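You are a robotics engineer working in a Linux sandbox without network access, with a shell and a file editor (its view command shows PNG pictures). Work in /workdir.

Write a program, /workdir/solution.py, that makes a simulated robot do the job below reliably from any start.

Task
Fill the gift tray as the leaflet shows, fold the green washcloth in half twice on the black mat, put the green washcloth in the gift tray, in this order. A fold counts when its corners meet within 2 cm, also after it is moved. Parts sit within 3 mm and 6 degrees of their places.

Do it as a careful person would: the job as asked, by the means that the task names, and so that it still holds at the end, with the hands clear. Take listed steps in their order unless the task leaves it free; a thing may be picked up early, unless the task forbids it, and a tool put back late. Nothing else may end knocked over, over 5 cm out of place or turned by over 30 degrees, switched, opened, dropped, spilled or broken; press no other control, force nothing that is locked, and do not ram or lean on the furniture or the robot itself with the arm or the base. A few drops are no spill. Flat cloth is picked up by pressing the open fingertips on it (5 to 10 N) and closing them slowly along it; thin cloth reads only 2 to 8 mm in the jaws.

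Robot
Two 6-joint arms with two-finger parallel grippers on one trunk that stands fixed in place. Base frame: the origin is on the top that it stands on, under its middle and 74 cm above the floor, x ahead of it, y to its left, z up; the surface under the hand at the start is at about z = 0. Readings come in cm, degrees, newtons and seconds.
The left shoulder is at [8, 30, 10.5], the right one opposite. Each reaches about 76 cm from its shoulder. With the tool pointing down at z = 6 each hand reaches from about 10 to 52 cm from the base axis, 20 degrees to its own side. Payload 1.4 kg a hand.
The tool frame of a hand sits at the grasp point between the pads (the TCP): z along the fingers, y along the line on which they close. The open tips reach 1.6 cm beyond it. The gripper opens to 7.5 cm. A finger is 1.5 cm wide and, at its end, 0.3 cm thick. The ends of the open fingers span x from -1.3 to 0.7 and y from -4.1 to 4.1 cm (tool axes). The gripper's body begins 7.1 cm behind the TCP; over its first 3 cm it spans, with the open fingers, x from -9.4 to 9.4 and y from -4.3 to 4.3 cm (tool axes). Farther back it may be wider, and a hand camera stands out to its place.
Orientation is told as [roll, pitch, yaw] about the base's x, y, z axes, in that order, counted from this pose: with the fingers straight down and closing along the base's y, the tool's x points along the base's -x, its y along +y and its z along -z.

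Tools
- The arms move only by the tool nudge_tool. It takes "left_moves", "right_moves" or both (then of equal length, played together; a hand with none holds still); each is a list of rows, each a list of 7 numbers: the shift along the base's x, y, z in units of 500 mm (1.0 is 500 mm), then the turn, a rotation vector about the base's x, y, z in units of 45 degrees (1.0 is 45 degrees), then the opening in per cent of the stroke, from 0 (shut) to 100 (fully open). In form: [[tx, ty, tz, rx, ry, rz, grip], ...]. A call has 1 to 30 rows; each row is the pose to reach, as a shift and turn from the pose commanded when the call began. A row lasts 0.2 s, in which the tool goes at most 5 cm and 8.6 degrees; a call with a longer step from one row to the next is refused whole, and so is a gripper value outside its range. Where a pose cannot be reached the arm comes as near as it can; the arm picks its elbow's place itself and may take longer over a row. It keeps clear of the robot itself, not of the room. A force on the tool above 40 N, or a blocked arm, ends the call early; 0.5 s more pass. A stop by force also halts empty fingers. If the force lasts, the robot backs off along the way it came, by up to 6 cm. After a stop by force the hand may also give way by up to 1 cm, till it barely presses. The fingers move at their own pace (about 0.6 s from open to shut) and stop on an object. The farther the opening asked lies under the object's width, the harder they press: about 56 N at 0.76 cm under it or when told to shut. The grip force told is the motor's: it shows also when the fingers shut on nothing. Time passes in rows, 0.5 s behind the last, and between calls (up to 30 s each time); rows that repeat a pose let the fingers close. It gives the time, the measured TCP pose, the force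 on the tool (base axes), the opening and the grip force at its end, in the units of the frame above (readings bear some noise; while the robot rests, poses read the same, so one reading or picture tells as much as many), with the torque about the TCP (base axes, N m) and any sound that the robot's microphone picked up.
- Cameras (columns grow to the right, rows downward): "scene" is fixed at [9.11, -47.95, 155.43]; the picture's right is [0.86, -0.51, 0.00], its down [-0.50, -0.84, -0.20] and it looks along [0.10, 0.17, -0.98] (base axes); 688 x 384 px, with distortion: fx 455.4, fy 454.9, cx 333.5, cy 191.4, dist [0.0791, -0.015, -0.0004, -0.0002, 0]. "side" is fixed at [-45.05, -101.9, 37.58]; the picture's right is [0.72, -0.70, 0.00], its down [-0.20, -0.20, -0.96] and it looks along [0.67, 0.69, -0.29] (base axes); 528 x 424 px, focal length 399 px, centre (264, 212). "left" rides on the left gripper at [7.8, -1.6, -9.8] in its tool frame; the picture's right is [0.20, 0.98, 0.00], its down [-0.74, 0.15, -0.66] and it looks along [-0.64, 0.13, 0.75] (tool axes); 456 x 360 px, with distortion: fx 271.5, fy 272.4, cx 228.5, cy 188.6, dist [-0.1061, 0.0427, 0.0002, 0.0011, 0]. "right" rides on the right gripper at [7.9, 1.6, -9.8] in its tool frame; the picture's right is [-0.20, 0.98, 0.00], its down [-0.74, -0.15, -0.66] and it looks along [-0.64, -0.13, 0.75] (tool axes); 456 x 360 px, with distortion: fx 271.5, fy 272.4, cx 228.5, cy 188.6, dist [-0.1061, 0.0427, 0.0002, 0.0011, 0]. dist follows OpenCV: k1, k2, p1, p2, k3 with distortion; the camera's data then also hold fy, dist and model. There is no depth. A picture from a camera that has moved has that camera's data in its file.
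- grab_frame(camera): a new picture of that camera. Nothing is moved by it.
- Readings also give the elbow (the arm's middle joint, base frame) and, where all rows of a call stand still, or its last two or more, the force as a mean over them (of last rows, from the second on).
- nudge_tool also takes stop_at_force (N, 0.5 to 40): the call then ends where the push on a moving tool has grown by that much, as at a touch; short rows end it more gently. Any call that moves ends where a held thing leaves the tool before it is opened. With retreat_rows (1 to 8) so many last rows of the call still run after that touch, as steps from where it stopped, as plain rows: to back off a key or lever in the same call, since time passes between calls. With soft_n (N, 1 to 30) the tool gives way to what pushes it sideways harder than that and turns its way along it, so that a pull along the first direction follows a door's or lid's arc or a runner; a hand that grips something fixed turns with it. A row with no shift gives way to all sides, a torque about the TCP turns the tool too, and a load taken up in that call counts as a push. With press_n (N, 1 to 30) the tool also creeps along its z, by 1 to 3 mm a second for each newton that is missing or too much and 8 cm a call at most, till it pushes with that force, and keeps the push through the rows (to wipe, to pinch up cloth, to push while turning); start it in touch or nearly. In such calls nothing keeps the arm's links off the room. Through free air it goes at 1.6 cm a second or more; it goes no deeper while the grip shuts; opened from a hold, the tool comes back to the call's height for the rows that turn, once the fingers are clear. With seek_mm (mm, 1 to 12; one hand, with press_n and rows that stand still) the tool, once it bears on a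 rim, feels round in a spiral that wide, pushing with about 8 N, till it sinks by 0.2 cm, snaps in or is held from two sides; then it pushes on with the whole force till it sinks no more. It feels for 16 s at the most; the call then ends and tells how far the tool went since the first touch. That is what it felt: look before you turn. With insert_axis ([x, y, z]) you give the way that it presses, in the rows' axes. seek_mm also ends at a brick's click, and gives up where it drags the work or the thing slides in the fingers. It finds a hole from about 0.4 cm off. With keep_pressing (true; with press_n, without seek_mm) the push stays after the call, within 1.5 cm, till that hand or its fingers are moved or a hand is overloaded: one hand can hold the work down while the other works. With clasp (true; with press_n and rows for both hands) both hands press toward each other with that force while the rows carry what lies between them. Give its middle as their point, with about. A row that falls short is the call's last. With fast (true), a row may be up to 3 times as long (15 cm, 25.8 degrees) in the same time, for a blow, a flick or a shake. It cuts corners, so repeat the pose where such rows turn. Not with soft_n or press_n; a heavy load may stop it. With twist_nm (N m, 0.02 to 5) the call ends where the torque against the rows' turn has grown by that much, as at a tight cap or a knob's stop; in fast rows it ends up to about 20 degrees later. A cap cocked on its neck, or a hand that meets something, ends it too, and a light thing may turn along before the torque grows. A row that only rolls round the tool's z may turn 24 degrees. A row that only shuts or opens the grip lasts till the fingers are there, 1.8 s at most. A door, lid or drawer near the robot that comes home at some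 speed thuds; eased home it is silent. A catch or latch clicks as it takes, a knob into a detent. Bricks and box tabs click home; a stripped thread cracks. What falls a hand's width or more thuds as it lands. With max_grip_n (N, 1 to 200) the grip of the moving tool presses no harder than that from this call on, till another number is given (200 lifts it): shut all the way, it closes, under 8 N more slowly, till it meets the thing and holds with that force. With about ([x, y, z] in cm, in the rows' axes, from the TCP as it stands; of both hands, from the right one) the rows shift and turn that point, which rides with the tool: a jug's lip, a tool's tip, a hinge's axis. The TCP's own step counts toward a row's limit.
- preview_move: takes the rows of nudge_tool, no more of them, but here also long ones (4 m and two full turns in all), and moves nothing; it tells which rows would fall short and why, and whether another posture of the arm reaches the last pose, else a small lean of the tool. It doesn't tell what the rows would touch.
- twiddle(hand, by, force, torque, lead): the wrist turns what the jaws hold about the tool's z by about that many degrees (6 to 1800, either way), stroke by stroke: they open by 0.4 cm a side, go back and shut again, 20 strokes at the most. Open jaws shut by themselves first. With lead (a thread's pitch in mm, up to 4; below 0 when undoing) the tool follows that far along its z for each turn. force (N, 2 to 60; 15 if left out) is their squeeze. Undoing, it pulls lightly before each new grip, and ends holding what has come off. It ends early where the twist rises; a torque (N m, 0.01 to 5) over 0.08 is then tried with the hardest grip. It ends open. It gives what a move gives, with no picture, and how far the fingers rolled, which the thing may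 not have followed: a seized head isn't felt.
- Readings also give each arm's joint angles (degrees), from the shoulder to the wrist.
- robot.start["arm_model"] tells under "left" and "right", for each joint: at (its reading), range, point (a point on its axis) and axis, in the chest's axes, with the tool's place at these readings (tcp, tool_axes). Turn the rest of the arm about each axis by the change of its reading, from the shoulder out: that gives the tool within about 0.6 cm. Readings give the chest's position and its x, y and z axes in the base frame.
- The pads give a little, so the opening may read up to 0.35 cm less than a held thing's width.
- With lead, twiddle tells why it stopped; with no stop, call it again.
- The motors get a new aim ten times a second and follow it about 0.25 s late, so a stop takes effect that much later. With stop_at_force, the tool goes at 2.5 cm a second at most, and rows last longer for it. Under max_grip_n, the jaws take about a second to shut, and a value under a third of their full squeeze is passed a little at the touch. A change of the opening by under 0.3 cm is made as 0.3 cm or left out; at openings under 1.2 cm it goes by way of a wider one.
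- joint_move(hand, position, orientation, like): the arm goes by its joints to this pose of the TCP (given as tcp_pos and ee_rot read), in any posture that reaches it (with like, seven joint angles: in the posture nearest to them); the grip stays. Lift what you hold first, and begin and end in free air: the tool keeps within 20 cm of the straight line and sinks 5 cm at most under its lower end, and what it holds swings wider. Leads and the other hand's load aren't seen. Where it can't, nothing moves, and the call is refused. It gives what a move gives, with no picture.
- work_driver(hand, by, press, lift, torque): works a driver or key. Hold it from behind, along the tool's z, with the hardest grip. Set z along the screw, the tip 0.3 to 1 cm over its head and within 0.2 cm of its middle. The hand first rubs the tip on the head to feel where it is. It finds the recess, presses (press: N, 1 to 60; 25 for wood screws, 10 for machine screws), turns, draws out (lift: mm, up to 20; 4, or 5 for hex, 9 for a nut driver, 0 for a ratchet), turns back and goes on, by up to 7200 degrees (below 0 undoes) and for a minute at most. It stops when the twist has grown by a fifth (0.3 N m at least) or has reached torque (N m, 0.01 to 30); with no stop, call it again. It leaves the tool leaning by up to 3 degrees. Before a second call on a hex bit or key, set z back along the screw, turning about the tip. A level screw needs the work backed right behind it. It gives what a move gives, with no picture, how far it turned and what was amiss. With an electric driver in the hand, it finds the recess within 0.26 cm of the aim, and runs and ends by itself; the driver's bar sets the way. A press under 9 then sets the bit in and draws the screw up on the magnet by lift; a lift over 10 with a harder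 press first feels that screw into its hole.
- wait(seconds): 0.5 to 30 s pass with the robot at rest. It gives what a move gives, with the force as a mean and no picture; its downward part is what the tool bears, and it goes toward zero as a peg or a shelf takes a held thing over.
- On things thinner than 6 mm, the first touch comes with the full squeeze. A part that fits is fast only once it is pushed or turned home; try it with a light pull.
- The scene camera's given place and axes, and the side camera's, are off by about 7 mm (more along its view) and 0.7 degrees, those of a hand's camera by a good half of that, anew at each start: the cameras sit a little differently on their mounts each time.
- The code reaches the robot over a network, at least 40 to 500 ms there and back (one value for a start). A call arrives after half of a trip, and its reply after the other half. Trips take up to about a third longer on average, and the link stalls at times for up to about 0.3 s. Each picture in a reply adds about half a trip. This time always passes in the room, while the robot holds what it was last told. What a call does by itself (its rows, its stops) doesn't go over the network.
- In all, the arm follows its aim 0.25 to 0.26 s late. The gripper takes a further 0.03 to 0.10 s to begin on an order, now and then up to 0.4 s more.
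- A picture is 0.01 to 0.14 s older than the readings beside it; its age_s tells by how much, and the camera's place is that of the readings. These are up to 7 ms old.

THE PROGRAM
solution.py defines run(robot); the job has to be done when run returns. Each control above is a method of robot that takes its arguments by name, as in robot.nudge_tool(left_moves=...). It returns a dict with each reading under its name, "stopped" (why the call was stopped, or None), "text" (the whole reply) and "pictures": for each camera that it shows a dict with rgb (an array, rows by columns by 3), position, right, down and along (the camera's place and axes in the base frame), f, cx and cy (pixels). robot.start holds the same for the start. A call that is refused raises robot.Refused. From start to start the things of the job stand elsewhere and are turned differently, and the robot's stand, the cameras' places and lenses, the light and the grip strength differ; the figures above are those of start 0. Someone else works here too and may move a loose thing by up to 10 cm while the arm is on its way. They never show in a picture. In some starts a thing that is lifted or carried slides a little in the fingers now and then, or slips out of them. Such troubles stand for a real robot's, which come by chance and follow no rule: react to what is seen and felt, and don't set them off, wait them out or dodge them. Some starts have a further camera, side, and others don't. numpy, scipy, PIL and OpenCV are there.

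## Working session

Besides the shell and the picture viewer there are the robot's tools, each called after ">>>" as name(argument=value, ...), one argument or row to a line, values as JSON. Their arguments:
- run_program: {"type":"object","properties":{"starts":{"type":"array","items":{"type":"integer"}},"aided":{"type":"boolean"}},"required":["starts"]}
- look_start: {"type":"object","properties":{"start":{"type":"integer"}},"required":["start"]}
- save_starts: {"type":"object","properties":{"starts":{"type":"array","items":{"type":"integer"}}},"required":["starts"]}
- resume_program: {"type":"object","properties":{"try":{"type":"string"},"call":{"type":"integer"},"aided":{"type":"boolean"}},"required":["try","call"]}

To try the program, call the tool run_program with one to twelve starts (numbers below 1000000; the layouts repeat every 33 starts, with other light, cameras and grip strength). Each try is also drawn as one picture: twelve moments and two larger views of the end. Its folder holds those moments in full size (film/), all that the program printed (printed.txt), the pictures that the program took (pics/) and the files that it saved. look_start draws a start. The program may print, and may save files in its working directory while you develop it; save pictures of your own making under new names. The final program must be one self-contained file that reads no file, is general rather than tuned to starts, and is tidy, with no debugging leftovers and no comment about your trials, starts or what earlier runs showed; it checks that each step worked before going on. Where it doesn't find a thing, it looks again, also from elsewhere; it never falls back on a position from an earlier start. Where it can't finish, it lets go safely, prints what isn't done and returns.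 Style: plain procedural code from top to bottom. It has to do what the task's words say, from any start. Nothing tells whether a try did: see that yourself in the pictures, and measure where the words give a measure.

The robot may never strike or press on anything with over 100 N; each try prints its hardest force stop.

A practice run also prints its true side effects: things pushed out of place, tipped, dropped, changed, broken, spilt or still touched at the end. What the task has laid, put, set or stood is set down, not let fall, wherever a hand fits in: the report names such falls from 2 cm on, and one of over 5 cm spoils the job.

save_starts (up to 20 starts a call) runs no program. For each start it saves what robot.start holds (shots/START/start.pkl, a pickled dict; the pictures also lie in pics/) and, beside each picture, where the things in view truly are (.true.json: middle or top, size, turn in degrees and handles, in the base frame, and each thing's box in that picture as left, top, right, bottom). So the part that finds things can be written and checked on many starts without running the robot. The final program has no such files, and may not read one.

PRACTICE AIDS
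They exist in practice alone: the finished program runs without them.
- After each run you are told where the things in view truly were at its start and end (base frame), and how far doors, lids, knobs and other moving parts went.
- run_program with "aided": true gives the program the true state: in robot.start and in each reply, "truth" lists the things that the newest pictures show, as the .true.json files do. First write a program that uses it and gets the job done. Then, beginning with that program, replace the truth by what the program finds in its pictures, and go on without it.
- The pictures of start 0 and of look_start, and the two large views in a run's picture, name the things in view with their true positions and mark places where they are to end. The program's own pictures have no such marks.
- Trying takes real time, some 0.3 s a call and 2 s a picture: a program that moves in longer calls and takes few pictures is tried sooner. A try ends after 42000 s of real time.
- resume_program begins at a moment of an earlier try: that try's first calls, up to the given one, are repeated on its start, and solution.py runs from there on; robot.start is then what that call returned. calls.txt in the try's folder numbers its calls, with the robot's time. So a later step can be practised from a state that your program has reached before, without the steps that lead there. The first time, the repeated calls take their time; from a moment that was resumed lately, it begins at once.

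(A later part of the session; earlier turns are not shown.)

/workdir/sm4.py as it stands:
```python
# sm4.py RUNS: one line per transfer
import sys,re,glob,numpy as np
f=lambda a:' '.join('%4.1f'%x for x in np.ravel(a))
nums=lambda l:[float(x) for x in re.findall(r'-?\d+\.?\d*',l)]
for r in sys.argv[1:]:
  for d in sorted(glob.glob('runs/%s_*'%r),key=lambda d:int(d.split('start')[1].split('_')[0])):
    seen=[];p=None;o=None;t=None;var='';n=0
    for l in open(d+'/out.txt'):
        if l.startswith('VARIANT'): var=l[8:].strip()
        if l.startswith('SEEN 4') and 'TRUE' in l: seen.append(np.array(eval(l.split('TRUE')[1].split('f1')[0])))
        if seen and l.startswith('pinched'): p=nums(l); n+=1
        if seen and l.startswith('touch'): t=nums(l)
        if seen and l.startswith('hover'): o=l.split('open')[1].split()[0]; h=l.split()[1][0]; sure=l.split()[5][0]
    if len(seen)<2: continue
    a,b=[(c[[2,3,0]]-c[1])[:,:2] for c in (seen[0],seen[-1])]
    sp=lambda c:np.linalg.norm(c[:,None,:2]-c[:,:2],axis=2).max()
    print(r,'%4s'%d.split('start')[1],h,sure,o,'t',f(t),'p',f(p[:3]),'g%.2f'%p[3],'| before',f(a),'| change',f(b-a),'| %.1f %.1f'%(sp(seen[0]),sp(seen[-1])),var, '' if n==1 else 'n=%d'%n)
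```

>>> run_program(
  starts=[283,277,255,354,184,151,205,201,250,244,202,217],
  aided=true,
)

```text
start 283: the program ran to its end; ended at 147 s after 88 calls; force stops 0; side effects: none; picture: runs/029_start283/film.png
truly, at the start (base frame, cm): votive glass middle [35.7, -24.2, 1.8], turned 9.0 degrees; pink votive candle middle [19.0, -39.6, 3.4], turned 53.0 degrees; votive glass middle [44.7, -40.7, 1.8], turned -91.0 degrees; cream votive candle middle [49.3, -26.6, 3.4], turned 111.0 degrees; votive glass middle [24.9, -22.3, 1.8], turned 18.0 degrees; purple votive candle middle [16.7, -24.6, 3.4], turned 151.0 degrees; votive glass middle [11.7, -13.1, 1.8], turned 172.0 degrees; blue votive candle middle [-4.0, -13.9, 3.4], turned -118.0 degrees; green washcloth middle [29.9, 31.4, 0.6], its own corners [[14.9, 45.6, 0.6], [15.6, 17.5, 0.6], [44.0, 17.7, 0.6], [43.3, 45.8, 0.6]], 100% lying open; black mat top [29.8, 31.5, 0.3], turned -90.0 degrees; gift tray top [28.8, 1.6, 0.6], turned -90.0 degrees; gift tray middle [28.8, -2.0, 1.4], turned -90.0 degrees; leaflet middle [56.7, 5.0, 13.3], turned -90.0 degrees; waxed wick middle [72.0, -30.7, 6.5], turned 90.0 degrees; waxed wick middle [72.0, -25.9, 6.5], turned 90.0 degrees; waxed wick middle [72.0, -35.5, 6.5], turned 90.0 degrees
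truly, at the end (base frame, cm): votive glass middle [35.7, -24.2, 1.8], turned 9.0 degrees; pink votive candle middle [19.0, -39.6, 3.4], turned 53.0 degrees; votive glass middle [44.7, -40.7, 1.8], turned -91.0 degrees; cream votive candle middle [49.3, -26.6, 3.4], turned 111.0 degrees; votive glass middle [24.9, -22.3, 1.8], turned 18.0 degrees; purple votive candle middle [16.7, -24.6, 3.4], turned 151.0 degrees; votive glass middle [11.7, -13.1, 1.8], turned 172.0 degrees; blue votive candle middle [-4.0, -13.9, 3.4], turned -118.0 degrees; green washcloth middle [29.1, 3.3, 2.0], its own corners [[23.9, -3.2, 3.7], [24.1, -4.7, 0.9], [24.3, -4.7, 1.8], [24.2, -4.8, 2.4]], 26% lying open; black mat top [29.8, 31.5, 0.3], turned -90.0 degrees; gift tray top [28.8, 1.6, 0.6], turned -90.0 degrees; gift tray middle [28.8, -2.0, 1.4], turned -90.0 degrees; leaflet middle [56.7, 5.0, 13.3], turned -90.0 degrees; waxed wick middle [72.0, -25.9, 6.5], turned 90.0 degrees

start 277: the program ran to its end; ended at 217 s after 111 calls; force stops 0; side effects: none; picture: runs/029_start277/film.png
truly, at the start (base frame, cm): votive glass middle [11.4, -13.8, 1.8], turned 115.0 degrees; pink votive candle middle [21.2, -30.0, 3.4], turned 126.0 degrees; votive glass middle [27.4, -20.6, 1.8], turned 86.0 degrees; cream votive candle middle [40.4, -20.9, 3.4], turned -73.0 degrees; votive glass middle [54.9, -22.4, 1.8], turned 16.0 degrees; purple votive candle middle [33.2, -41.9, 3.4], turned 178.0 degrees; votive glass middle [31.2, -30.9, 1.8], turned 52.0 degrees; blue votive candle middle [22.0, -37.7, 3.4], turned 178.0 degrees; green washcloth middle [29.9, 31.4, 0.6], its own corners [[14.9, 45.6, 0.6], [15.6, 17.5, 0.6], [44.0, 17.7, 0.6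], [43.3, 45.8, 0.6]], 100% lying open; black mat top [29.8, 31.5, 0.3], turned -90.0 degrees; gift tray top [28.8, 1.6, 0.6], turned -90.0 degrees; leaflet middle [56.3, 6.6, 13.3], turned -91.0 degrees; gift tray middle [28.8, -2.0, 1.4], turned -90.0 degrees; waxed wick middle [72.0, -30.7, 6.5], turned 90.0 degrees; waxed wick middle [72.0, -25.9, 6.5], turned 90.0 degrees; waxed wick middle [72.0, -35.5, 6.5], turned 90.0 degrees
truly, at the end (base frame, cm): votive glass middle [11.4, -13.8, 1.8], turned 115.0 degrees; pink votive candle middle [21.2, -30.0, 3.4], turned 126.0 degrees; votive glass middle [27.4, -20.6, 1.8], turned 86.0 degrees; cream votive candle middle [40.4, -20.9, 3.4], turned -73.0 degrees; votive glass middle [54.9, -22.4, 1.8], turned 16.0 degrees; purple votive candle middle [33.2, -41.9, 3.4], turned 178.0 degrees; votive glass middle [31.2, -30.9, 1.8], turned 52.0 degrees; blue votive candle middle [22.0, -37.7, 3.4], turned 178.0 degrees; green washcloth middle [29.9, 3.3, 2.1], its own corners [[24.6, -3.9, 3.2], [25.7, -3.6, 0.9], [24.2, -4.8, 0.9], [24.8, -5.1, 1.4]], 27% lying open; black mat top [29.8, 31.5, 0.3], turned -90.0 degrees; gift tray top [28.8, 1.6, 0.6], turned -90.0 degrees; gift tray middle [28.8, -2.0, 1.4], turned -90.0 degrees; leaflet middle [56.3, 6.6, 13.3], turned -91.0 degrees; finished candle middle [72.8, -9.0, 4.3], turned 110.0 degrees; waxed wick middle [72.0, -25.9, 6.5], turned 90.0 degrees

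start 255: the program ran to its end; ended at 149 s after 92 calls; force stops 0; side effects: none; picture: runs/029_start255/film.png
truly, at the start (base frame, cm): votive glass middle [41.0, -30.2, 1.8], turned -65.0 degrees; pink votive candle middle [24.4, -38.7, 3.4], turned -125.0 degrees; votive glass middle [58.9, -28.3, 1.8], turned 29.0 degrees; cream votive candle middle [9.3, -12.8, 3.4], turned 41.0 degrees; votive glass middle [33.8, -42.2, 1.8], turned 137.0 degrees; purple votive candle middle [50.1, -20.2, 3.4], turned 82.0 degrees; votive glass middle [41.8, -22.2, 1.8], turned 89.0 degrees; blue votive candle middle [26.7, -23.9, 3.4], turned -41.0 degrees; green washcloth middle [30.2, 30.5, 0.6], its own corners [[15.0, 44.4, 0.6], [16.2, 16.3, 0.6], [44.5, 17.1, 0.6], [43.4, 45.2, 0.6]], 100% lying open; black mat top [29.8, 31.5, 0.3], turned -90.0 degrees; gift tray top [28.8, 1.6, 0.6], turned -90.0 degrees; gift tray middle [28.8, -2.0, 1.4], turned -90.0 degrees; leaflet middle [56.7, 5.0, 13.3], turned -90.0 degrees; waxed wick middle [72.0, -30.7, 6.5], turned 90.0 degrees; waxed wick middle [72.0, -25.9, 6.5], turned 90.0 degrees; waxed wick middle [72.0, -35.5, 6.5], turned 90.0 degrees
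truly, at the end (base frame, cm): votive glass middle [41.0, -30.2, 1.8], turned -65.0 degrees; pink votive candle middle [24.4, -38.7, 3.4], turned -125.0 degrees; votive glass middle [58.9, -28.3, 1.8], turned 29.0 degrees; cream votive candle middle [9.3, -12.8, 3.4], turned 41.0 degrees; votive glass middle [33.8, -42.2, 1.8], turned 137.0 degrees; purple votive candle middle [50.1, -20.2, 3.4], turned 82.0 degrees; votive glass middle [41.8, -22.2, 1.8], turned 89.0 degrees; blue votive candle middle [26.7, -23.9, 3.4], turned -41.0 degrees; green washcloth middle [28.9, 3.2, 2.0], its own corners [[23.7, -3.5, 3.2], [23.9, -4.5, 0.9], [23.4, -4.8, 1.4], [24.2, -4.9, 2.2]], 27% lying open; black mat top [29.8, 31.5, 0.3], turned -90.0 degrees; gift tray top [28.8, 1.6, 0.6], turned -90.0 degrees; gift tray middle [28.8, -2.0, 1.4], turned -90.0 degrees; leaflet middle [56.7, 5.0, 13.3], turned -90.0 degrees; candle lid middle [72.8, -9.0, 8.2], turned 110.0 degrees; waxed wick middle [72.0, -25.9, 6.5], turned 90.0 degrees

start 354: the program ran to its end; ended at 173 s after 95 calls; force stops 0; side effects: none; picture: runs/029_start354/film.png
truly, at the start (base frame, cm): votive glass middle [41.0, -30.2, 1.8], turned -65.0 degrees; pink votive candle middle [24.4, -38.7, 3.4], turned -125.0 degrees; votive glass middle [58.9, -28.3, 1.8], turned 29.0 degrees; cream votive candle middle [9.3, -12.8, 3.4], turned 41.0 degrees; votive glass middle [33.8, -42.2, 1.8], turned 137.0 degrees; purple votive candle middle [50.1, -20.2, 3.4], turned 82.0 degrees; votive glass middle [41.8, -22.2, 1.8], turned 89.0 degrees; blue votive candle middle [26.7, -23.9, 3.4], turned -41.0 degrees; green washcloth middle [30.2, 30.5, 0.6], its own corners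 [[15.0, 44.4, 0.6], [16.2, 16.3, 0.6], [44.5, 17.1, 0.6], [43.4, 45.2, 0.6]], 100% lying open; black mat top [29.8, 31.5, 0.3], turned -90.0 degrees; gift tray top [28.8, 1.6, 0.6], turned -90.0 degrees; gift tray middle [28.8, -2.0, 1.4], turned -90.0 degrees; leaflet middle [56.7, 5.0, 13.3], turned -90.0 degrees; waxed wick middle [72.0, -30.7, 6.5], turned 90.0 degrees; waxed wick middle [72.0, -25.9, 6.5], turned 90.0 degrees; waxed wick middle [72.0, -35.5, 6.5], turned 90.0 degrees
truly, at the end (base frame, cm): votive glass middle [41.0, -30.2, 1.8], turned -65.0 degrees; pink votive candle middle [24.4, -38.7, 3.4], turned -125.0 degrees; votive glass middle [58.9, -28.3, 1.8], turned 29.0 degrees; cream votive candle middle [9.3, -12.8, 3.4], turned 41.0 degrees; votive glass middle [33.8, -42.2, 1.8], turned 137.0 degrees; purple votive candle middle [50.1, -20.2, 3.4], turned 82.0 degrees; votive glass middle [41.8, -22.2, 1.8], turned 89.0 degrees; blue votive candle middle [26.7, -23.9, 3.4], turned -41.0 degrees; green washcloth middle [29.6, 3.1, 2.0], its own corners [[23.7, -3.6, 2.7], [26.5, -4.2, 0.9], [23.5, -4.5, 1.1], [24.1, -5.2, 1.2]], 26% lying open; black mat top [29.8, 31.5, 0.3], turned -90.0 degrees; gift tray top [28.8, 1.6, 0.6], turned -90.0 degrees; gift tray middle [28.8, -2.0, 1.4], turned -90.0 degrees; leaflet middle [56.7, 5.0, 13.3], turned -90.0 degrees; candle lid middle [72.8, -9.0, 8.2], turned 110.0 degrees; finished candle middle [72.8, -9.0, 4.3], turned 110.0 degrees; waxed wick middle [72.0, -25.9, 6.5], turned 90.0 degrees

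start 184: the program ran to its end; ended at 163 s after 92 calls; force stops 0; side effects: none; picture: runs/029_start184/film.png
truly, at the start (base frame, cm): votive glass middle [35.7, -24.2, 1.8], turned 9.0 degrees; pink votive candle middle [19.0, -39.6, 3.4], turned 53.0 degrees; votive glass middle [44.7, -40.7, 1.8], turned -91.0 degrees; cream votive candle middle [49.3, -26.6, 3.4], turned 111.0 degrees; votive glass middle [24.9, -22.3, 1.8], turned 18.0 degrees; purple votive candle middle [16.7, -24.6, 3.4], turned 151.0 degrees; votive glass middle [11.7, -13.1, 1.8], turned 172.0 degrees; blue votive candle middle [-4.0, -13.9, 3.4], turned -118.0 degrees; green washcloth middle [29.9, 31.4, 0.6], its own corners [[14.9, 45.6, 0.6], [15.6, 17.5, 0.6], [44.0, 17.7, 0.6], [43.3, 45.8, 0.6]], 100% lying open; black mat top [29.8, 31.5, 0.3], turned -90.0 degrees; gift tray top [28.8, 1.6, 0.6], turned -90.0 degrees; gift tray middle [28.8, -2.0, 1.4], turned -90.0 degrees; leaflet middle [56.7, 5.0, 13.3], turned -90.0 degrees; waxed wick middle [72.0, -30.7, 6.5], turned 90.0 degrees; waxed wick middle [72.0, -25.9, 6.5], turned 90.0 degrees; waxed wick middle [72.0, -35.5, 6.5], turned 90.0 degrees
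truly, at the end (base frame, cm): votive glass middle [35.7, -24.2, 1.8], turned 9.0 degrees; pink votive candle middle [19.0, -39.6, 3.4], turned 53.0 degrees; votive glass middle [44.7, -40.7, 1.8], turned -91.0 degrees; cream votive candle middle [49.3, -26.6, 3.4], turned 111.0 degrees; votive glass middle [24.9, -22.3, 1.8], turned 18.0 degrees; purple votive candle middle [16.7, -24.6, 3.4], turned 151.0 degrees; votive glass middle [11.7, -13.1, 1.8], turned 172.0 degrees; blue votive candle middle [-4.0, -13.9, 3.4], turned -118.0 degrees; green washcloth middle [29.4, 2.9, 1.8], its own corners [[24.1, -3.9, 3.4], [23.7, -4.5, 0.9], [23.7, -4.2, 1.8], [24.5, -5.0, 1.7]], 27% lying open; black mat top [29.8, 31.5, 0.3], turned -90.0 degrees; gift tray top [28.8, 1.6, 0.6], turned -90.0 degrees; gift tray middle [28.8, -2.0, 1.4], turned -90.0 degrees; leaflet middle [56.7, 5.0, 13.3], turned -90.0 degrees; waxed wick middle [72.0, -25.9, 6.5], turned 90.0 degrees

start 151: the program ran to its end; ended at 145 s after 93 calls; force stops 0; side effects: none; picture: runs/029_start151/film.png
truly, at the start (base frame, cm): votive glass middle [35.7, -24.2, 1.8], turned 9.0 degrees; pink votive candle middle [19.0, -39.6, 3.4], turned 53.0 degrees; votive glass middle [44.7, -40.7, 1.8], turned -91.0 degrees; cream votive candle middle [49.3, -26.6, 3.4], turned 111.0 degrees; votive glass middle [24.9, -22.3, 1.8], turned 18.0 degrees; purple votive candle middle [16.7, -24.6, 3.4], turned 151.0 degrees; votive glass middle [11.7, -13.1, 1.8], turned 172.0 degrees; blue votive candle middle [-4.0, -13.9, 3.4], turned -118.0 degrees; green washcloth middle [29.9, 31.4, 0.6], its own corners [[14.9, 45.6, 0.6], [15.6, 17.5, 0.6], [44.0, 17.7, 0.6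], [43.3, 45.8, 0.6]], 100% lying open; black mat top [29.8, 31.5, 0.3], turned -90.0 degrees; gift tray top [28.8, 1.6, 0.6], turned -90.0 degrees; gift tray middle [28.8, -2.0, 1.4], turned -90.0 degrees; leaflet middle [56.7, 5.0, 13.3], turned -90.0 degrees; waxed wick middle [72.0, -30.7, 6.5], turned 90.0 degrees; waxed wick middle [72.0, -25.9, 6.5], turned 90.0 degrees; waxed wick middle [72.0, -35.5, 6.5], turned 90.0 degrees
truly, at the end (base frame, cm): votive glass middle [35.7, -24.2, 1.8], turned 9.0 degrees; pink votive candle middle [19.0, -39.6, 3.4], turned 53.0 degrees; votive glass middle [44.7, -40.7, 1.8], turned -91.0 degrees; cream votive candle middle [49.3, -26.6, 3.4], turned 111.0 degrees; votive glass middle [24.9, -22.3, 1.8], turned 18.0 degrees; purple votive candle middle [16.7, -24.6, 3.4], turned 151.0 degrees; votive glass middle [11.7, -13.1, 1.8], turned 172.0 degrees; blue votive candle middle [-4.0, -13.9, 3.4], turned -118.0 degrees; green washcloth middle [29.1, 2.7, 1.8], its own corners [[23.7, -4.0, 3.4], [23.3, -4.4, 0.9], [22.9, -4.3, 1.7], [23.9, -5.4, 1.6]], 27% lying open; black mat top [29.8, 31.5, 0.3], turned -90.0 degrees; gift tray top [28.8, 1.6, 0.6], turned -90.0 degrees; gift tray middle [28.8, -2.0, 1.4], turned -90.0 degrees; leaflet middle [56.7, 5.0, 13.3], turned -90.0 degrees; waxed wick middle [72.0, -25.9, 6.5], turned 90.0 degrees

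start 205: the program ran to its end; ended at 189 s after 118 calls; force stops 0; side effects: none; picture: runs/029_start205/film.png
truly, at the start (base frame, cm): votive glass middle [7.6, -49.4, 1.8], turned 15.0 degrees; pink votive candle middle [24.3, -59.5, 3.4], turned -118.0 degrees; votive glass middle [12.1, -61.0, 1.8], turned 4.0 degrees; cream votive candle middle [12.7, -69.1, 3.4], turned -143.0 degrees; votive glass middle [36.8, -55.9, 1.8], turned 22.0 degrees; purple votive candle middle [45.4, -64.7, 3.4], turned 74.0 degrees; votive glass middle [44.8, -55.3, 1.8], turned 179.0 degrees; blue votive candle middle [32.1, -69.5, 3.4], turned -28.0 degrees; green washcloth middle [29.9, 1.4, 0.6], its own corners [[14.9, 15.6, 0.6], [15.6, -12.5, 0.6], [44.0, -12.3, 0.6], [43.3, 15.8, 0.6]], 100% lying open; black mat top [29.8, 1.5, 0.3], turned -90.0 degrees; gift tray top [28.8, -28.4, 0.6], turned -90.0 degrees; probe thermometer middle [9.4, -80.0, 0.9], turned 0.0 degrees; jar lid middle [12.2, -88.8, 8.4], turned -150.0 degrees; candle jar middle [12.2, -88.8, 4.5], turned -150.0 degrees; copper tray middle [9.5, -89.5, 0.7], turned -88.0 degrees; plastic beaker middle [4.9, -90.0, 3.5], turned -58.0 degrees
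truly, at the end (base frame, cm): votive glass middle [7.6, -49.4, 1.8], turned 15.0 degrees; pink votive candle middle [24.3, -59.5, 3.4], turned -118.0 degrees; votive glass middle [12.1, -61.0, 1.8], turned 4.0 degrees; cream votive candle middle [12.7, -69.1, 3.4], turned -143.0 degrees; votive glass middle [36.8, -55.9, 1.8], turned 22.0 degrees; purple votive candle middle [45.4, -64.7, 3.4], turned 74.0 degrees; votive glass middle [44.8, -55.3, 1.8], turned 179.0 degrees; blue votive candle middle [32.1, -69.5, 3.4], turned -28.0 degrees; green washcloth middle [22.3, 1.1, 1.0], its own corners [[16.4, 15.7, 0.6], [16.0, -12.5, 0.6], [16.3, -12.9, 1.7], [15.7, 15.0, 1.9]], 51% lying open; black mat top [29.8, 1.5, 0.3], turned -90.0 degrees; gift tray top [28.8, -28.4, 0.6], turned -90.0 degrees; gift tray middle [28.8, -32.0, 1.4], turned -90.0 degrees; leaflet middle [56.7, -25.0, 13.3], turned -90.0 degrees
EXC  * MAT_SIZE[2]), 1))))
                ~~~~~~~~~~~^^^^^^^^^^^^^^^^^^^^^^^^^^^^^^^^^^^^^^^^^^^^^^^^^^^^^^^^^^^^^^^^^^^^^^^^^^^^^^^^^^^^
  File "solution.py", line 2031, in second_fold
    raise GiveUp('the folded washcloth cannot be pinched')
<run_path>.GiveUp: the folded washcloth cannot be pinched

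start 201: the program ran to its end; ended at 183 s after 117 calls; force stops 0; side effects: none; picture: runs/029_start201/film.png
truly, at the start (base frame, cm): votive glass middle [23.8, -60.1, 1.8], turned -84.0 degrees; pink votive candle middle [26.3, -72.8, 3.4], turned 73.0 degrees; votive glass middle [16.4, -54.8, 1.8], turned -17.0 degrees; cream votive candle middle [4.7, -43.8, 3.4], turned -159.0 degrees; votive glass middle [38.2, -68.9, 1.8], turned -93.0 degrees; purple votive candle middle [31.1, -50.9, 3.4], turned 126.0 degrees; votive glass middle [59.6, -54.2, 1.8], turned -100.0 degrees; blue votive candle middle [13.4, -63.0, 3.4], turned 2.0 degrees; green washcloth middle [29.9, 1.4, 0.6], its own corners [[14.9, 15.6, 0.6], [15.6, -12.5, 0.6], [44.0, -12.3, 0.6], [43.3, 15.8, 0.6]], 100% lying open; black mat top [29.8, 1.5, 0.3], turned -90.0 degrees; gift tray top [28.8, -28.4, 0.6], turned -90.0 degrees; gift tray middle [28.8, -32.0, 1.4], turned -90.0 degrees; leaflet middle [56.7, -25.0, 13.3], turned -90.0 degrees; candle lid middle [72.8, -39.0, 8.2], turned 110.0 degrees; finished candle middle [72.8, -39.0, 4.3], turned 110.0 degrees; hot plate plug middle [76.2, 23.0, 6.2], turned 90.0 degrees
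truly, at the end (base frame, cm): votive glass middle [23.8, -60.1, 1.8], turned -84.0 degrees; pink votive candle middle [26.3, -72.8, 3.4], turned 73.0 degrees; votive glass middle [16.4, -54.8, 1.8], turned -17.0 degrees; cream votive candle middle [4.7, -43.8, 3.4], turned -159.0 degrees; votive glass middle [38.2, -68.9, 1.8], turned -93.0 degrees; purple votive candle middle [31.1, -50.9, 3.4], turned 126.0 degrees; votive glass middle [59.6, -54.2, 1.8], turned -100.0 degrees; blue votive candle middle [13.4, -63.0, 3.4], turned 2.0 degrees; green washcloth middle [22.3, 1.1, 1.0], its own corners [[16.3, 15.6, 0.6], [16.0, -12.5, 0.6], [16.4, -13.0, 1.6], [15.6, 14.9, 1.9]], 51% lying open; black mat top [29.8, 1.5, 0.3], turned -90.0 degrees; gift tray top [28.8, -28.4, 0.6], turned -90.0 degrees; gift tray middle [28.8, -32.0, 1.4], turned -90.0 degrees; leaflet middle [56.7, -25.0, 13.3], turned -90.0 degrees
EXC  * MAT_SIZE[2]), 1))))
                ~~~~~~~~~~~^^^^^^^^^^^^^^^^^^^^^^^^^^^^^^^^^^^^^^^^^^^^^^^^^^^^^^^^^^^^^^^^^^^^^^^^^^^^^^^^^^^^
  File "solution.py", line 2031, in second_fold
    raise GiveUp('the folded washcloth cannot be pinched')
<run_path>.GiveUp: the folded washcloth cannot be pinched

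start 250: the program ran to its end; ended at 238 s after 111 calls; force stops 0; side effects: none; picture: runs/029_start250/film.png
truly, at the start (base frame, cm): votive glass middle [35.7, -24.2, 1.8], turned 9.0 degrees; pink votive candle middle [19.0, -39.6, 3.4], turned 53.0 degrees; votive glass middle [44.7, -40.7, 1.8], turned -91.0 degrees; cream votive candle middle [49.3, -26.6, 3.4], turned 111.0 degrees; votive glass middle [24.9, -22.3, 1.8], turned 18.0 degrees; purple votive candle middle [16.7, -24.6, 3.4], turned 151.0 degrees; votive glass middle [11.7, -13.1, 1.8], turned 172.0 degrees; blue votive candle middle [-4.0, -13.9, 3.4], turned -118.0 degrees; green washcloth middle [29.9, 31.4, 0.6], its own corners [[14.9, 45.6, 0.6], [15.6, 17.5, 0.6], [44.0, 17.7, 0.6], [43.3, 45.8, 0.6]], 100% lying open; black mat top [29.8, 31.5, 0.3], turned -90.0 degrees; gift tray top [28.8, 1.6, 0.6], turned -90.0 degrees; gift tray middle [28.8, -2.0, 1.4], turned -90.0 degrees; leaflet middle [56.7, 5.0, 13.3], turned -90.0 degrees; waxed wick middle [72.0, -30.7, 6.5], turned 90.0 degrees; waxed wick middle [72.0, -25.9, 6.5], turned 90.0 degrees; waxed wick middle [72.0, -35.5, 6.5], turned 90.0 degrees
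truly, at the end (base frame, cm): votive glass middle [35.7, -24.2, 1.8], turned 9.0 degrees; pink votive candle middle [19.0, -39.6, 3.4], turned 53.0 degrees; votive glass middle [44.7, -40.7, 1.8], turned -91.0 degrees; cream votive candle middle [49.3, -26.6, 3.4], turned 111.0 degrees; votive glass middle [24.9, -22.3, 1.8], turned 18.0 degrees; purple votive candle middle [16.7, -24.6, 3.4], turned 151.0 degrees; votive glass middle [11.7, -13.1, 1.8], turned 172.0 degrees; blue votive candle middle [-4.0, -13.9, 3.4], turned -118.0 degrees; green washcloth middle [29.3, 3.0, 2.0], its own corners [[23.6, -3.9, 3.6], [24.5, -4.6, 0.9], [24.2, -4.8, 1.4], [24.6, -5.1, 1.8]], 26% lying open; black mat top [29.8, 31.5, 0.3], turned -90.0 degrees; gift tray top [28.8, 1.6, 0.6], turned -90.0 degrees; gift tray middle [28.8, -2.0, 1.4], turned -90.0 degrees; leaflet middle [56.7, 5.0, 13.3], turned -90.0 degrees; candle lid middle [72.8, -9.0, 8.2], turned 110.0 degrees; finished candle middle [72.8, -9.0, 4.3], turned 110.0 degrees; waxed wick middle [72.0, -25.9, 6.5], turned 90.0 degrees

start 244: the program ran to its end; ended at 220 s after 110 calls; force stops 0; side effects: none; picture: runs/029_start244/film.png
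truly, at the start (base frame, cm): votive glass middle [11.4, -13.8, 1.8], turned 115.0 degrees; pink votive candle middle [21.2, -30.0, 3.4], turned 126.0 degrees; votive glass middle [27.4, -20.6, 1.8], turned 86.0 degrees; cream votive candle middle [40.4, -20.9, 3.4], turned -73.0 degrees; votive glass middle [54.9, -22.4, 1.8], turned 16.0 degrees; purple votive candle middle [33.2, -41.9, 3.4], turned 178.0 degrees; votive glass middle [31.2, -30.9, 1.8], turned 52.0 degrees; blue votive candle middle [22.0, -37.7, 3.4], turned 178.0 degrees; green washcloth middle [29.9, 31.4, 0.6], its own corners [[14.9, 45.6, 0.6], [15.6, 17.5, 0.6], [44.0, 17.7, 0.6], [43.3, 45.8, 0.6]], 100% lying open; black mat top [29.8, 31.5, 0.3], turned -90.0 degrees; gift tray top [28.8, 1.6, 0.6], turned -90.0 degrees; leaflet middle [56.3, 6.6, 13.3], turned -91.0 degrees; gift tray middle [28.8, -2.0, 1.4], turned -90.0 degrees; waxed wick middle [72.0, -30.7, 6.5], turned 90.0 degrees; waxed wick middle [72.0, -25.9, 6.5], turned 90.0 degrees; waxed wick middle [72.0, -35.5, 6.5], turned 90.0 degrees
truly, at the end (base frame, cm): votive glass middle [11.4, -13.8, 1.8], turned 115.0 degrees; pink votive candle middle [21.2, -30.0, 3.4], turned 126.0 degrees; votive glass middle [27.4, -20.6, 1.8], turned 86.0 degrees; cream votive candle middle [40.4, -20.9, 3.4], turned -73.0 degrees; votive glass middle [54.9, -22.4, 1.8], turned 16.0 degrees; purple votive candle middle [33.2, -41.9, 3.4], turned 178.0 degrees; votive glass middle [31.2, -30.9, 1.8], turned 52.0 degrees; blue votive candle middle [22.0, -37.7, 3.4], turned 178.0 degrees; green washcloth middle [29.8, 2.9, 2.0], its own corners [[24.0, -3.7, 3.1], [25.5, -4.4, 0.9], [24.3, -5.2, 0.9], [24.8, -5.3, 1.6]],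 27% lying open; black mat top [29.8, 31.5, 0.3], turned -90.0 degrees; gift tray top [28.8, 1.6, 0.6], turned -90.0 degrees; gift tray middle [28.8, -2.0, 1.4], turned -90.0 degrees; leaflet middle [56.3, 6.6, 13.3], turned -91.0 degrees; waxed wick middle [72.0, -25.9, 6.5], turned 90.0 degrees

start 202: the program ran to its end; ended at 181 s after 114 calls; force stops 0; side effects: none; picture: runs/029_start202/film.png
truly, at the start (base frame, cm): votive glass middle [38.4, -58.1, 1.8], turned 178.0 degrees; pink votive candle middle [18.3, -58.5, 3.4], turned -116.0 degrees; votive glass middle [27.6, -54.5, 1.8], turned 91.0 degrees; cream votive candle middle [10.5, -67.3, 3.4], turned 68.0 degrees; votive glass middle [32.3, -68.3, 1.8], turned -134.0 degrees; purple votive candle middle [0.5, -45.8, 3.4], turned 48.0 degrees; votive glass middle [49.9, -64.0, 1.8], turned 133.0 degrees; blue votive candle middle [46.8, -55.6, 3.4], turned -12.0 degrees; green washcloth middle [29.9, 1.4, 0.6], its own corners [[14.9, 15.6, 0.6], [15.6, -12.5, 0.6], [44.0, -12.3, 0.6], [43.3, 15.8, 0.6]], 100% lying open; black mat top [29.8, 1.5, 0.3], turned -90.0 degrees; gift tray top [28.8, -28.4, 0.6], turned -90.0 degrees; probe thermometer middle [9.4, -80.0, 0.9], turned 0.0 degrees; jar lid middle [12.2, -88.8, 8.4], turned -150.0 degrees; candle jar middle [12.2, -88.8, 4.5], turned -150.0 degrees; gift tray middle [28.8, -32.0, 1.4], turned -90.0 degrees; copper tray middle [9.5, -89.5, 0.7], turned -88.0 degrees
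truly, at the end (base frame, cm): votive glass middle [38.4, -58.1, 1.8], turned 178.0 degrees; pink votive candle middle [18.3, -58.5, 3.4], turned -116.0 degrees; votive glass middle [27.6, -54.5, 1.8], turned 91.0 degrees; cream votive candle middle [10.5, -67.3, 3.4], turned 68.0 degrees; votive glass middle [32.3, -68.3, 1.8], turned -134.0 degrees; purple votive candle middle [0.5, -45.8, 3.4], turned 48.0 degrees; votive glass middle [49.9, -64.0, 1.8], turned 133.0 degrees; blue votive candle middle [46.8, -55.6, 3.4], turned -12.0 degrees; green washcloth middle [29.5, -27.1, 1.8], its own corners [[24.0, -33.6, 4.1], [23.9, -34.0, 0.9], [24.0, -34.8, 1.1], [23.6, -35.0, 1.7]], 28% lying open; black mat top [29.8, 1.5, 0.3], turned -90.0 degrees; gift tray top [28.8, -28.4, 0.6], turned -90.0 degrees; gift tray middle [28.8, -32.0, 1.4], turned -90.0 degrees; leaflet middle [56.7, -25.0, 13.3], turned -90.0 degrees; candle lid middle [72.8, -39.0, 8.2], turned 110.0 degrees; finished candle middle [72.8, -39.0, 4.3], turned 110.0 degrees

start 217: the program ran to its end; ended at 225 s after 119 calls; force stops 0; side effects: none; picture: runs/029_start217/film.png
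truly, at the start (base frame, cm): votive glass middle [35.7, -24.2, 1.8], turned 9.0 degrees; pink votive candle middle [19.0, -39.6, 3.4], turned 53.0 degrees; votive glass middle [44.7, -40.7, 1.8], turned -91.0 degrees; cream votive candle middle [49.3, -26.6, 3.4], turned 111.0 degrees; votive glass middle [24.9, -22.3, 1.8], turned 18.0 degrees; purple votive candle middle [16.7, -24.6, 3.4], turned 151.0 degrees; votive glass middle [11.7, -13.1, 1.8], turned 172.0 degrees; blue votive candle middle [-4.0, -13.9, 3.4], turned -118.0 degrees; green washcloth middle [29.9, 31.4, 0.6], its own corners [[14.9, 45.6, 0.6], [15.6, 17.5, 0.6], [44.0, 17.7, 0.6], [43.3, 45.8, 0.6]], 100% lying open; black mat top [29.8, 31.5, 0.3], turned -90.0 degrees; gift tray top [28.8, 1.6, 0.6], turned -90.0 degrees; gift tray middle [28.8, -2.0, 1.4], turned -90.0 degrees; leaflet middle [56.7, 5.0, 13.3], turned -90.0 degrees; waxed wick middle [72.0, -30.7, 6.5], turned 90.0 degrees; waxed wick middle [72.0, -25.9, 6.5], turned 90.0 degrees; waxed wick middle [72.0, -35.5, 6.5], turned 90.0 degrees
truly, at the end (base frame, cm): votive glass middle [35.7, -24.2, 1.8], turned 9.0 degrees; pink votive candle middle [19.0, -39.6, 3.4], turned 53.0 degrees; votive glass middle [44.7, -40.7, 1.8], turned -91.0 degrees; cream votive candle middle [49.3, -26.6, 3.4], turned 111.0 degrees; votive glass middle [24.9, -22.3, 1.8], turned 18.0 degrees; purple votive candle middle [16.7, -24.6, 3.4], turned 151.0 degrees; votive glass middle [11.7, -13.1, 1.8], turned 172.0 degrees; blue votive candle middle [-4.0, -13.9, 3.4], turned -118.0 degrees; green washcloth middle [29.5, 3.1, 2.2], its own corners [[24.7, -4.2, 3.9], [25.8, -4.1, 0.9], [24.0, -4.8, 1.3], [25.3, -5.1, 1.7]],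 26% lying open; black mat top [29.8, 31.5, 0.3], turned -90.0 degrees; gift tray top [28.8, 1.6, 0.6], turned -90.0 degrees; gift tray middle [28.8, -2.0, 1.4], turned -90.0 degrees; leaflet middle [56.7, 5.0, 13.3], turned -90.0 degrees; waxed wick middle [72.0, -25.9, 6.5], turned 90.0 degrees
```

```bash
cd /workdir; python3 sm.py 029 c; python3 sm6.py 029; echo; python3 sm5.py 029; echo; python3 sm4.py 029
```

```text
151 g0.56/0.61 F1(0.1 -1.0|0.1 0.4) g0.7 [0.7 0.5|-0.1 0.1|0.6 -0.9]=1.4 g1.14 [0.4 0.4|-0.4 0.1|0.6 -1.0]=1.5
184 g0.57/0.33 F1(0.2 -1.2|0.4 0.3) g0.63 [0.9 0.7|0.1 0.3|0.6 -0.6]=1.3 g1.11 [0.4 0.6|0.0 0.3|0.8 -0.5]=1.2
201 g0.53/0.37 F1(-0.1 -0.9|0.4 -0.5) g0.8 forced F1(-0.7 -0.7|0.4 -0.5) F1(-0.7 -0.7|0.4 -0.5) F1(-0.7 -0.7|0.4 -0.5) F1(-0.7 -0.7|0.4 -0.5) F1(-0.7 -0.7|0.4 -0.5)
202 g0.34/0.53 forced g0.68/0.59 F1(-0.9 -1.0|0.4 -0.6) g0.78 [0.5 0.4|0.2 -0.4|-0.6 -0.6]=1.5 g1.08 [0.1 0.4|0.1 -0.8|-0.3 -1.0]=1.5
205 g0.49/0.36 F1(-0.3 -0.9|0.4 -0.5) g0.79 forced F1(-0.7 -0.7|0.3 -0.4) F1(-0.7 -0.7|0.3 -0.4) F1(-0.7 -0.7|0.3 -0.4) F1(-0.7 -0.7|0.3 -0.4) F1(-0.7 -0.7|0.3 -0.4)
217 g0.51/0.31 forced g0.61/0.58 F1(0.0 -0.8|-0.8 0.2) g0.82 [0.4 1.0|-1.1 0.0|0.0 -0.6]=1.8 g1.09 [-1.1 -0.1|-1.8 -0.7|-0.5 -1.0]=1.9
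244 g0.34/0.42 F1(-0.2 -1.2|-1.4 -0.6) g0.84 forced F1(-1.1 -0.4|-1.3 -0.4) g0.72 [-1.0 1.0|-1.4 -0.1|-0.9 -0.4]=1.4 g1.1 [-1.5 0.7|-1.2 -0.8|-0.7 -0.9]=1.8
250 g0.56/0.53 F1(0.7 -0.9|0.5 0.4) g0.73 forced F1(0.3 -0.2|0.5 0.4) g0.81 [-0.1 1.3|0.2 0.3|0.3 -0.1]=1.5 g1.18 [-0.9 0.7|-0.3 -0.2|0.1 -0.5]=1.6
255 g0.57/0.33 F1(0.4 -1.0|-0.1 0.4) g0.81 [0.2 1.2|-0.4 0.3|0.3 -0.1]=1.3 g1.16 [-0.2 1.0|-0.5 -0.3|0.3 -0.4]=1.5
277 g0.36/0.65 F1(-0.3 -1.1|-1.3 -0.6) g0.84 F1(-1.0 -0.6|-1.3 -0.5) g0.77 [-0.4 0.2|-1.4 -0.4|-1.1 -1.0]=1.5 g1.1 [-1.1 -0.3|-1.5 -1.2|-0.9 -1.5]=1.9
283 g0.63/0.45 F1(0.0 -1.0|1.1 0.6) g0.81 [0.4 1.8|0.5 0.3|0.0 0.3]=1.8 g1.17 [-0.2 1.5|0.2 0.0|0.1 -0.1]=1.6
354 g0.55/0.81 F1(0.1 -0.9|-2.3 0.0) g0.78 [-1.8 0.9|-2.5 -0.1|-2.0 -0.6]=2.5 g1.15 [-2.8 0.6|-3.0 -0.3|-2.4 -1.0]=3.0
029  151 g 0.56 0.35 off -0.1 spring -0.1  0.0 down  2.5 -1.1  0.6 ->  0.1 -1.0  1.4 || g 0.61 0.30 off  0.1 spring -0.0 -0.0 down  2.8  1.8  1.0 ->  0.1  0.4  1.5
029  184 g 0.57 0.35 off -0.2 spring  0.0 -0.0 down  2.3 -1.4  0.5 ->  0.2 -1.2  1.4 || g 0.33 0.30 off  0.1 spring -0.2  0.0 down  3.2  1.6  1.1 ->  0.4  0.3  1.6
029  201 g 0.53 0.34 off -0.2 spring  0.1  0.1 down  2.3 -1.2  0.6 -> -0.1 -0.9  1.4 || g 0.37 0.36 off -0.1 spring  0.1 -0.0 down  2.6  0.1  0.7 ->  0.4 -0.5  1.0
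029  202 g 0.68 0.37 off  0.1 spring -0.3  0.7 down  2.9 -1.7  1.1 -> -0.9 -1.0  1.1 || g 0.59 0.53 off -0.1 spring -0.1 -0.2 down  2.9 -0.1  0.9 ->  0.4 -0.6  0.9
029  205 g 0.49 0.46 off -0.2 spring  0.0  0.0 down  2.4 -1.1  0.7 -> -0.3 -0.9  1.3 || g 0.36 0.36 off -0.1 spring  0.0 -0.1 down  2.6  0.1  0.7 ->  0.4 -0.5  1.1
029  217 g 0.61 0.51 off -0.1 spring  0.1 -0.1 down  2.9 -0.9  0.8 ->  0.0 -0.8  1.2 || g 0.58 0.54 off -0.1 spring  0.2 -0.2 down  3.5  2.1  1.0 -> -0.8  0.2  1.7
029  244 g 0.34 0.34 off -0.0 spring  0.0 -0.0 down  2.6 -1.1  0.8 -> -0.2 -1.2  1.2 || g 0.42 0.38 off  0.2 spring -0.1 -0.3 down  3.1  2.3  2.2 -> -1.4 -0.6  0.0
029  250 g 0.56 0.34 off -0.2 spring  0.0  0.1 down  2.5 -1.0  0.6 ->  0.7 -0.9  1.3 || g 0.53 0.31 off -0.0 spring -0.1 -0.0 down  3.2  1.6  1.0 ->  0.5  0.4  1.5
029  255 g 0.57 0.52 off -0.2 spring -0.2  0.0 down  2.5 -1.3  0.7 ->  0.4 -1.0  1.4 || g 0.33 0.31 off -0.1 spring  0.1 -0.2 down  2.9  1.6  1.3 -> -0.1  0.4  1.5
029  277 g 0.36 0.36 off -0.0 spring  0.0  0.0 down  2.4 -1.1  0.7 -> -0.3 -1.1  1.1 || g 0.65 0.38 off -0.1 spring -0.3 -0.4 down  2.9  2.4  2.1 -> -1.3 -0.6  0.1
029  283 g 0.63 0.36 off -0.1 spring  0.2  0.0 down  2.6 -1.0  0.8 ->  0.0 -1.0  1.3 || g 0.45 0.42 off -0.1 spring -0.1 -0.0 down  3.3  1.7  0.8 ->  1.1  0.6  2.1
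029  354 g 0.55 0.37 off -0.2 spring -0.1 -0.0 down  2.4 -1.0  0.7 ->  0.1 -0.9  1.3 || g 0.81 0.41 off  0.0 spring -0.2 -0.2 down  2.8  1.8  1.9 -> -2.3  0.0  0.2

029  151 F1  0.1 -1.0 p  0.5  1.1  0.8 g 0.70 0.61 0.61 | c1 -0.2  0.4 | -0.1  0.1 |  0.6 -0.9 |  0.7  0.5 | sides 14.2 12.8 13.7 13.3 False [1.47 0.34 0.  ] 
029  184 F1  0.2 -1.2 p  0.2  0.4  0.8 g 0.63 0.58 0.58 | c1  0.0  0.0 |  0.1  0.3 |  0.6 -0.6 |  0.9  0.7 | sides 13.9 12.8 13.7 13.6 False [2.07 0.04 0.  ] 
029  202 F1 -0.9 -1.0 p  0.2  0.5  0.4 g 0.78 0.74 0.74 | c1  0.0  0.0 |  0.2 -0.4 | -0.6 -0.6 |  0.5  0.4 | sides 13.4 14.1 13.7 14.5 False [ 2.5 -0.2  0. ] 
029  217 F1  0.0 -0.8 p  0.0  0.4  0.6 g 0.82 0.75 0.78 | c1  0.0  0.0 | -1.1  0.0 |  0.0 -0.6 |  0.4  1.0 | sides 13.1 13.6 13.7 14.3 False [ 2.1 -0.1  0. ] 
029  244 F1 -1.1 -0.4 p  0.1  1.0  0.7 g 0.72 0.65 0.65 | c1  0.0  0.0 | -1.4 -0.1 | -0.9 -0.4 | -1.0  1.0 | sides 13.6 13.8 13.7 14.3 False [2.35 0.04 0.  ] n=2
029  250 F1  0.3 -0.2 p  0.0  0.6  0.6 g 0.81 0.70 0.70 | c1  0.0  0.0 |  0.2  0.3 |  0.3 -0.1 | -0.1  1.3 | sides 14.1 13.2 13.6 13.8 False [1.4 0.1 0. ] n=2
029  255 F1  0.4 -1.0 p  0.2  0.7  0.7 g 0.81 0.68 0.68 | c1  0.1  0.0 | -0.4  0.3 |  0.3 -0.1 |  0.2  1.2 | sides 13.8 12.5 14.3 13.4 False [1.98 0.01 0.  ] 
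029  277 F1 -1.0 -0.6 p  0.0  0.7  0.6 g 0.77 0.67 0.67 | c1  0.0  0.0 | -1.4 -0.4 | -1.1 -1.0 | -0.4  0.2 | sides 13.6 13.7 13.6 14.7 False [1.95 0.04 0.  ] n=2
029  283 F1  0.0 -1.0 p -0.0  0.4  0.7 g 0.81 0.75 0.75 | c1  0.0  0.0 |  0.5  0.3 |  0.0  0.3 |  0.4  1.8 | sides 13.7 12.8 14.0 13.6 False [1.87 0.04 0.  ] 
029  354 F1  0.1 -0.9 p  0.1  0.7  0.6 g 0.78 0.67 0.67 | c1  0.0  0.0 | -2.5 -0.1 | -2.0 -0.6 | -1.8  0.9 | sides 13.6 13.9 13.1 14.0 False [ 1.85 -0.06  0.  ] 

029  151 l T 6.35+0.0 t  0.0  0.1  0.3 p  0.3 -0.2  1.4 g1.14 | before -0.1  0.1  0.6 -0.9  0.7  0.5 | change -0.3  0.0 -0.0 -0.1 -0.3 -0.1 | 1.4 1.5  
029  184 l F 6.50+0.0 t -0.2 -0.1  0.4 p  0.1 -0.4  1.3 g1.11 | before  0.1  0.3  0.6 -0.6  0.9  0.7 | change -0.1 -0.0  0.2  0.1 -0.5 -0.1 | 1.3 1.2  
029  202 r T 6.50+0.0 t -0.1  0.1  0.2 p  0.5  0.1  1.0 g1.08 | before  0.2 -0.4 -0.6 -0.6  0.5  0.4 | change -0.1 -0.4  0.3 -0.4 -0.4 -0.0 | 1.5 1.5 forced 
029  217 l F 6.50+0.0 t -0.0  0.1  0.3 p  0.5 -0.7  1.1 g1.09 | before -1.1  0.0  0.0 -0.6  0.4  1.0 | change -0.7 -0.7 -0.5 -0.4 -1.5 -1.1 | 1.8 1.9 forced 
029  244 l T 6.50+0.0 t  0.1 -0.1  0.3 p  0.4 -0.6  1.4 g1.10 | before -1.4 -0.1 -0.9 -0.4 -1.0  1.0 | change  0.2 -0.7  0.2 -0.5 -0.5 -0.3 | 1.4 1.8 forced 
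029  250 l T 6.50+0.0 t -0.1  0.1  0.3 p  0.3 -0.4  1.2 g1.18 | before  0.2  0.3  0.3 -0.1 -0.1  1.3 | change -0.5 -0.5 -0.2 -0.4 -0.8 -0.6 | 1.5 1.6 forced 
029  255 l T 5.65+0.8 t  0.1 -0.2  0.4 p  0.5 -0.5  1.2 g1.16 | before -0.4  0.3  0.3 -0.1  0.2  1.2 | change -0.1 -0.6  0.0 -0.3 -0.4 -0.2 | 1.3 1.5  
029  277 l F 6.05+0.0 t -0.1  0.1  0.4 p  0.5 -0.4  1.3 g1.10 | before -1.4 -0.4 -1.1 -1.0 -0.4  0.2 | change -0.1 -0.8  0.2 -0.5 -0.7 -0.5 | 1.5 1.9  
029  283 l F 6.50+0.0 t  0.1  0.1  0.3 p  0.4 -0.4  1.3 g1.17 | before  0.5  0.3  0.0  0.3  0.4  1.8 | change -0.3 -0.3  0.1 -0.4 -0.6 -0.3 | 1.8 1.6  
029  354 l F 5.65+0.8 t  0.1 -0.2  0.3 p  0.3 -0.7  1.3 g1.15 | before -2.5 -0.1 -2.0 -0.6 -1.8  0.9 | change -0.5 -0.2 -0.4 -0.4 -1.0 -0.3 | 2.5 3.0  
```

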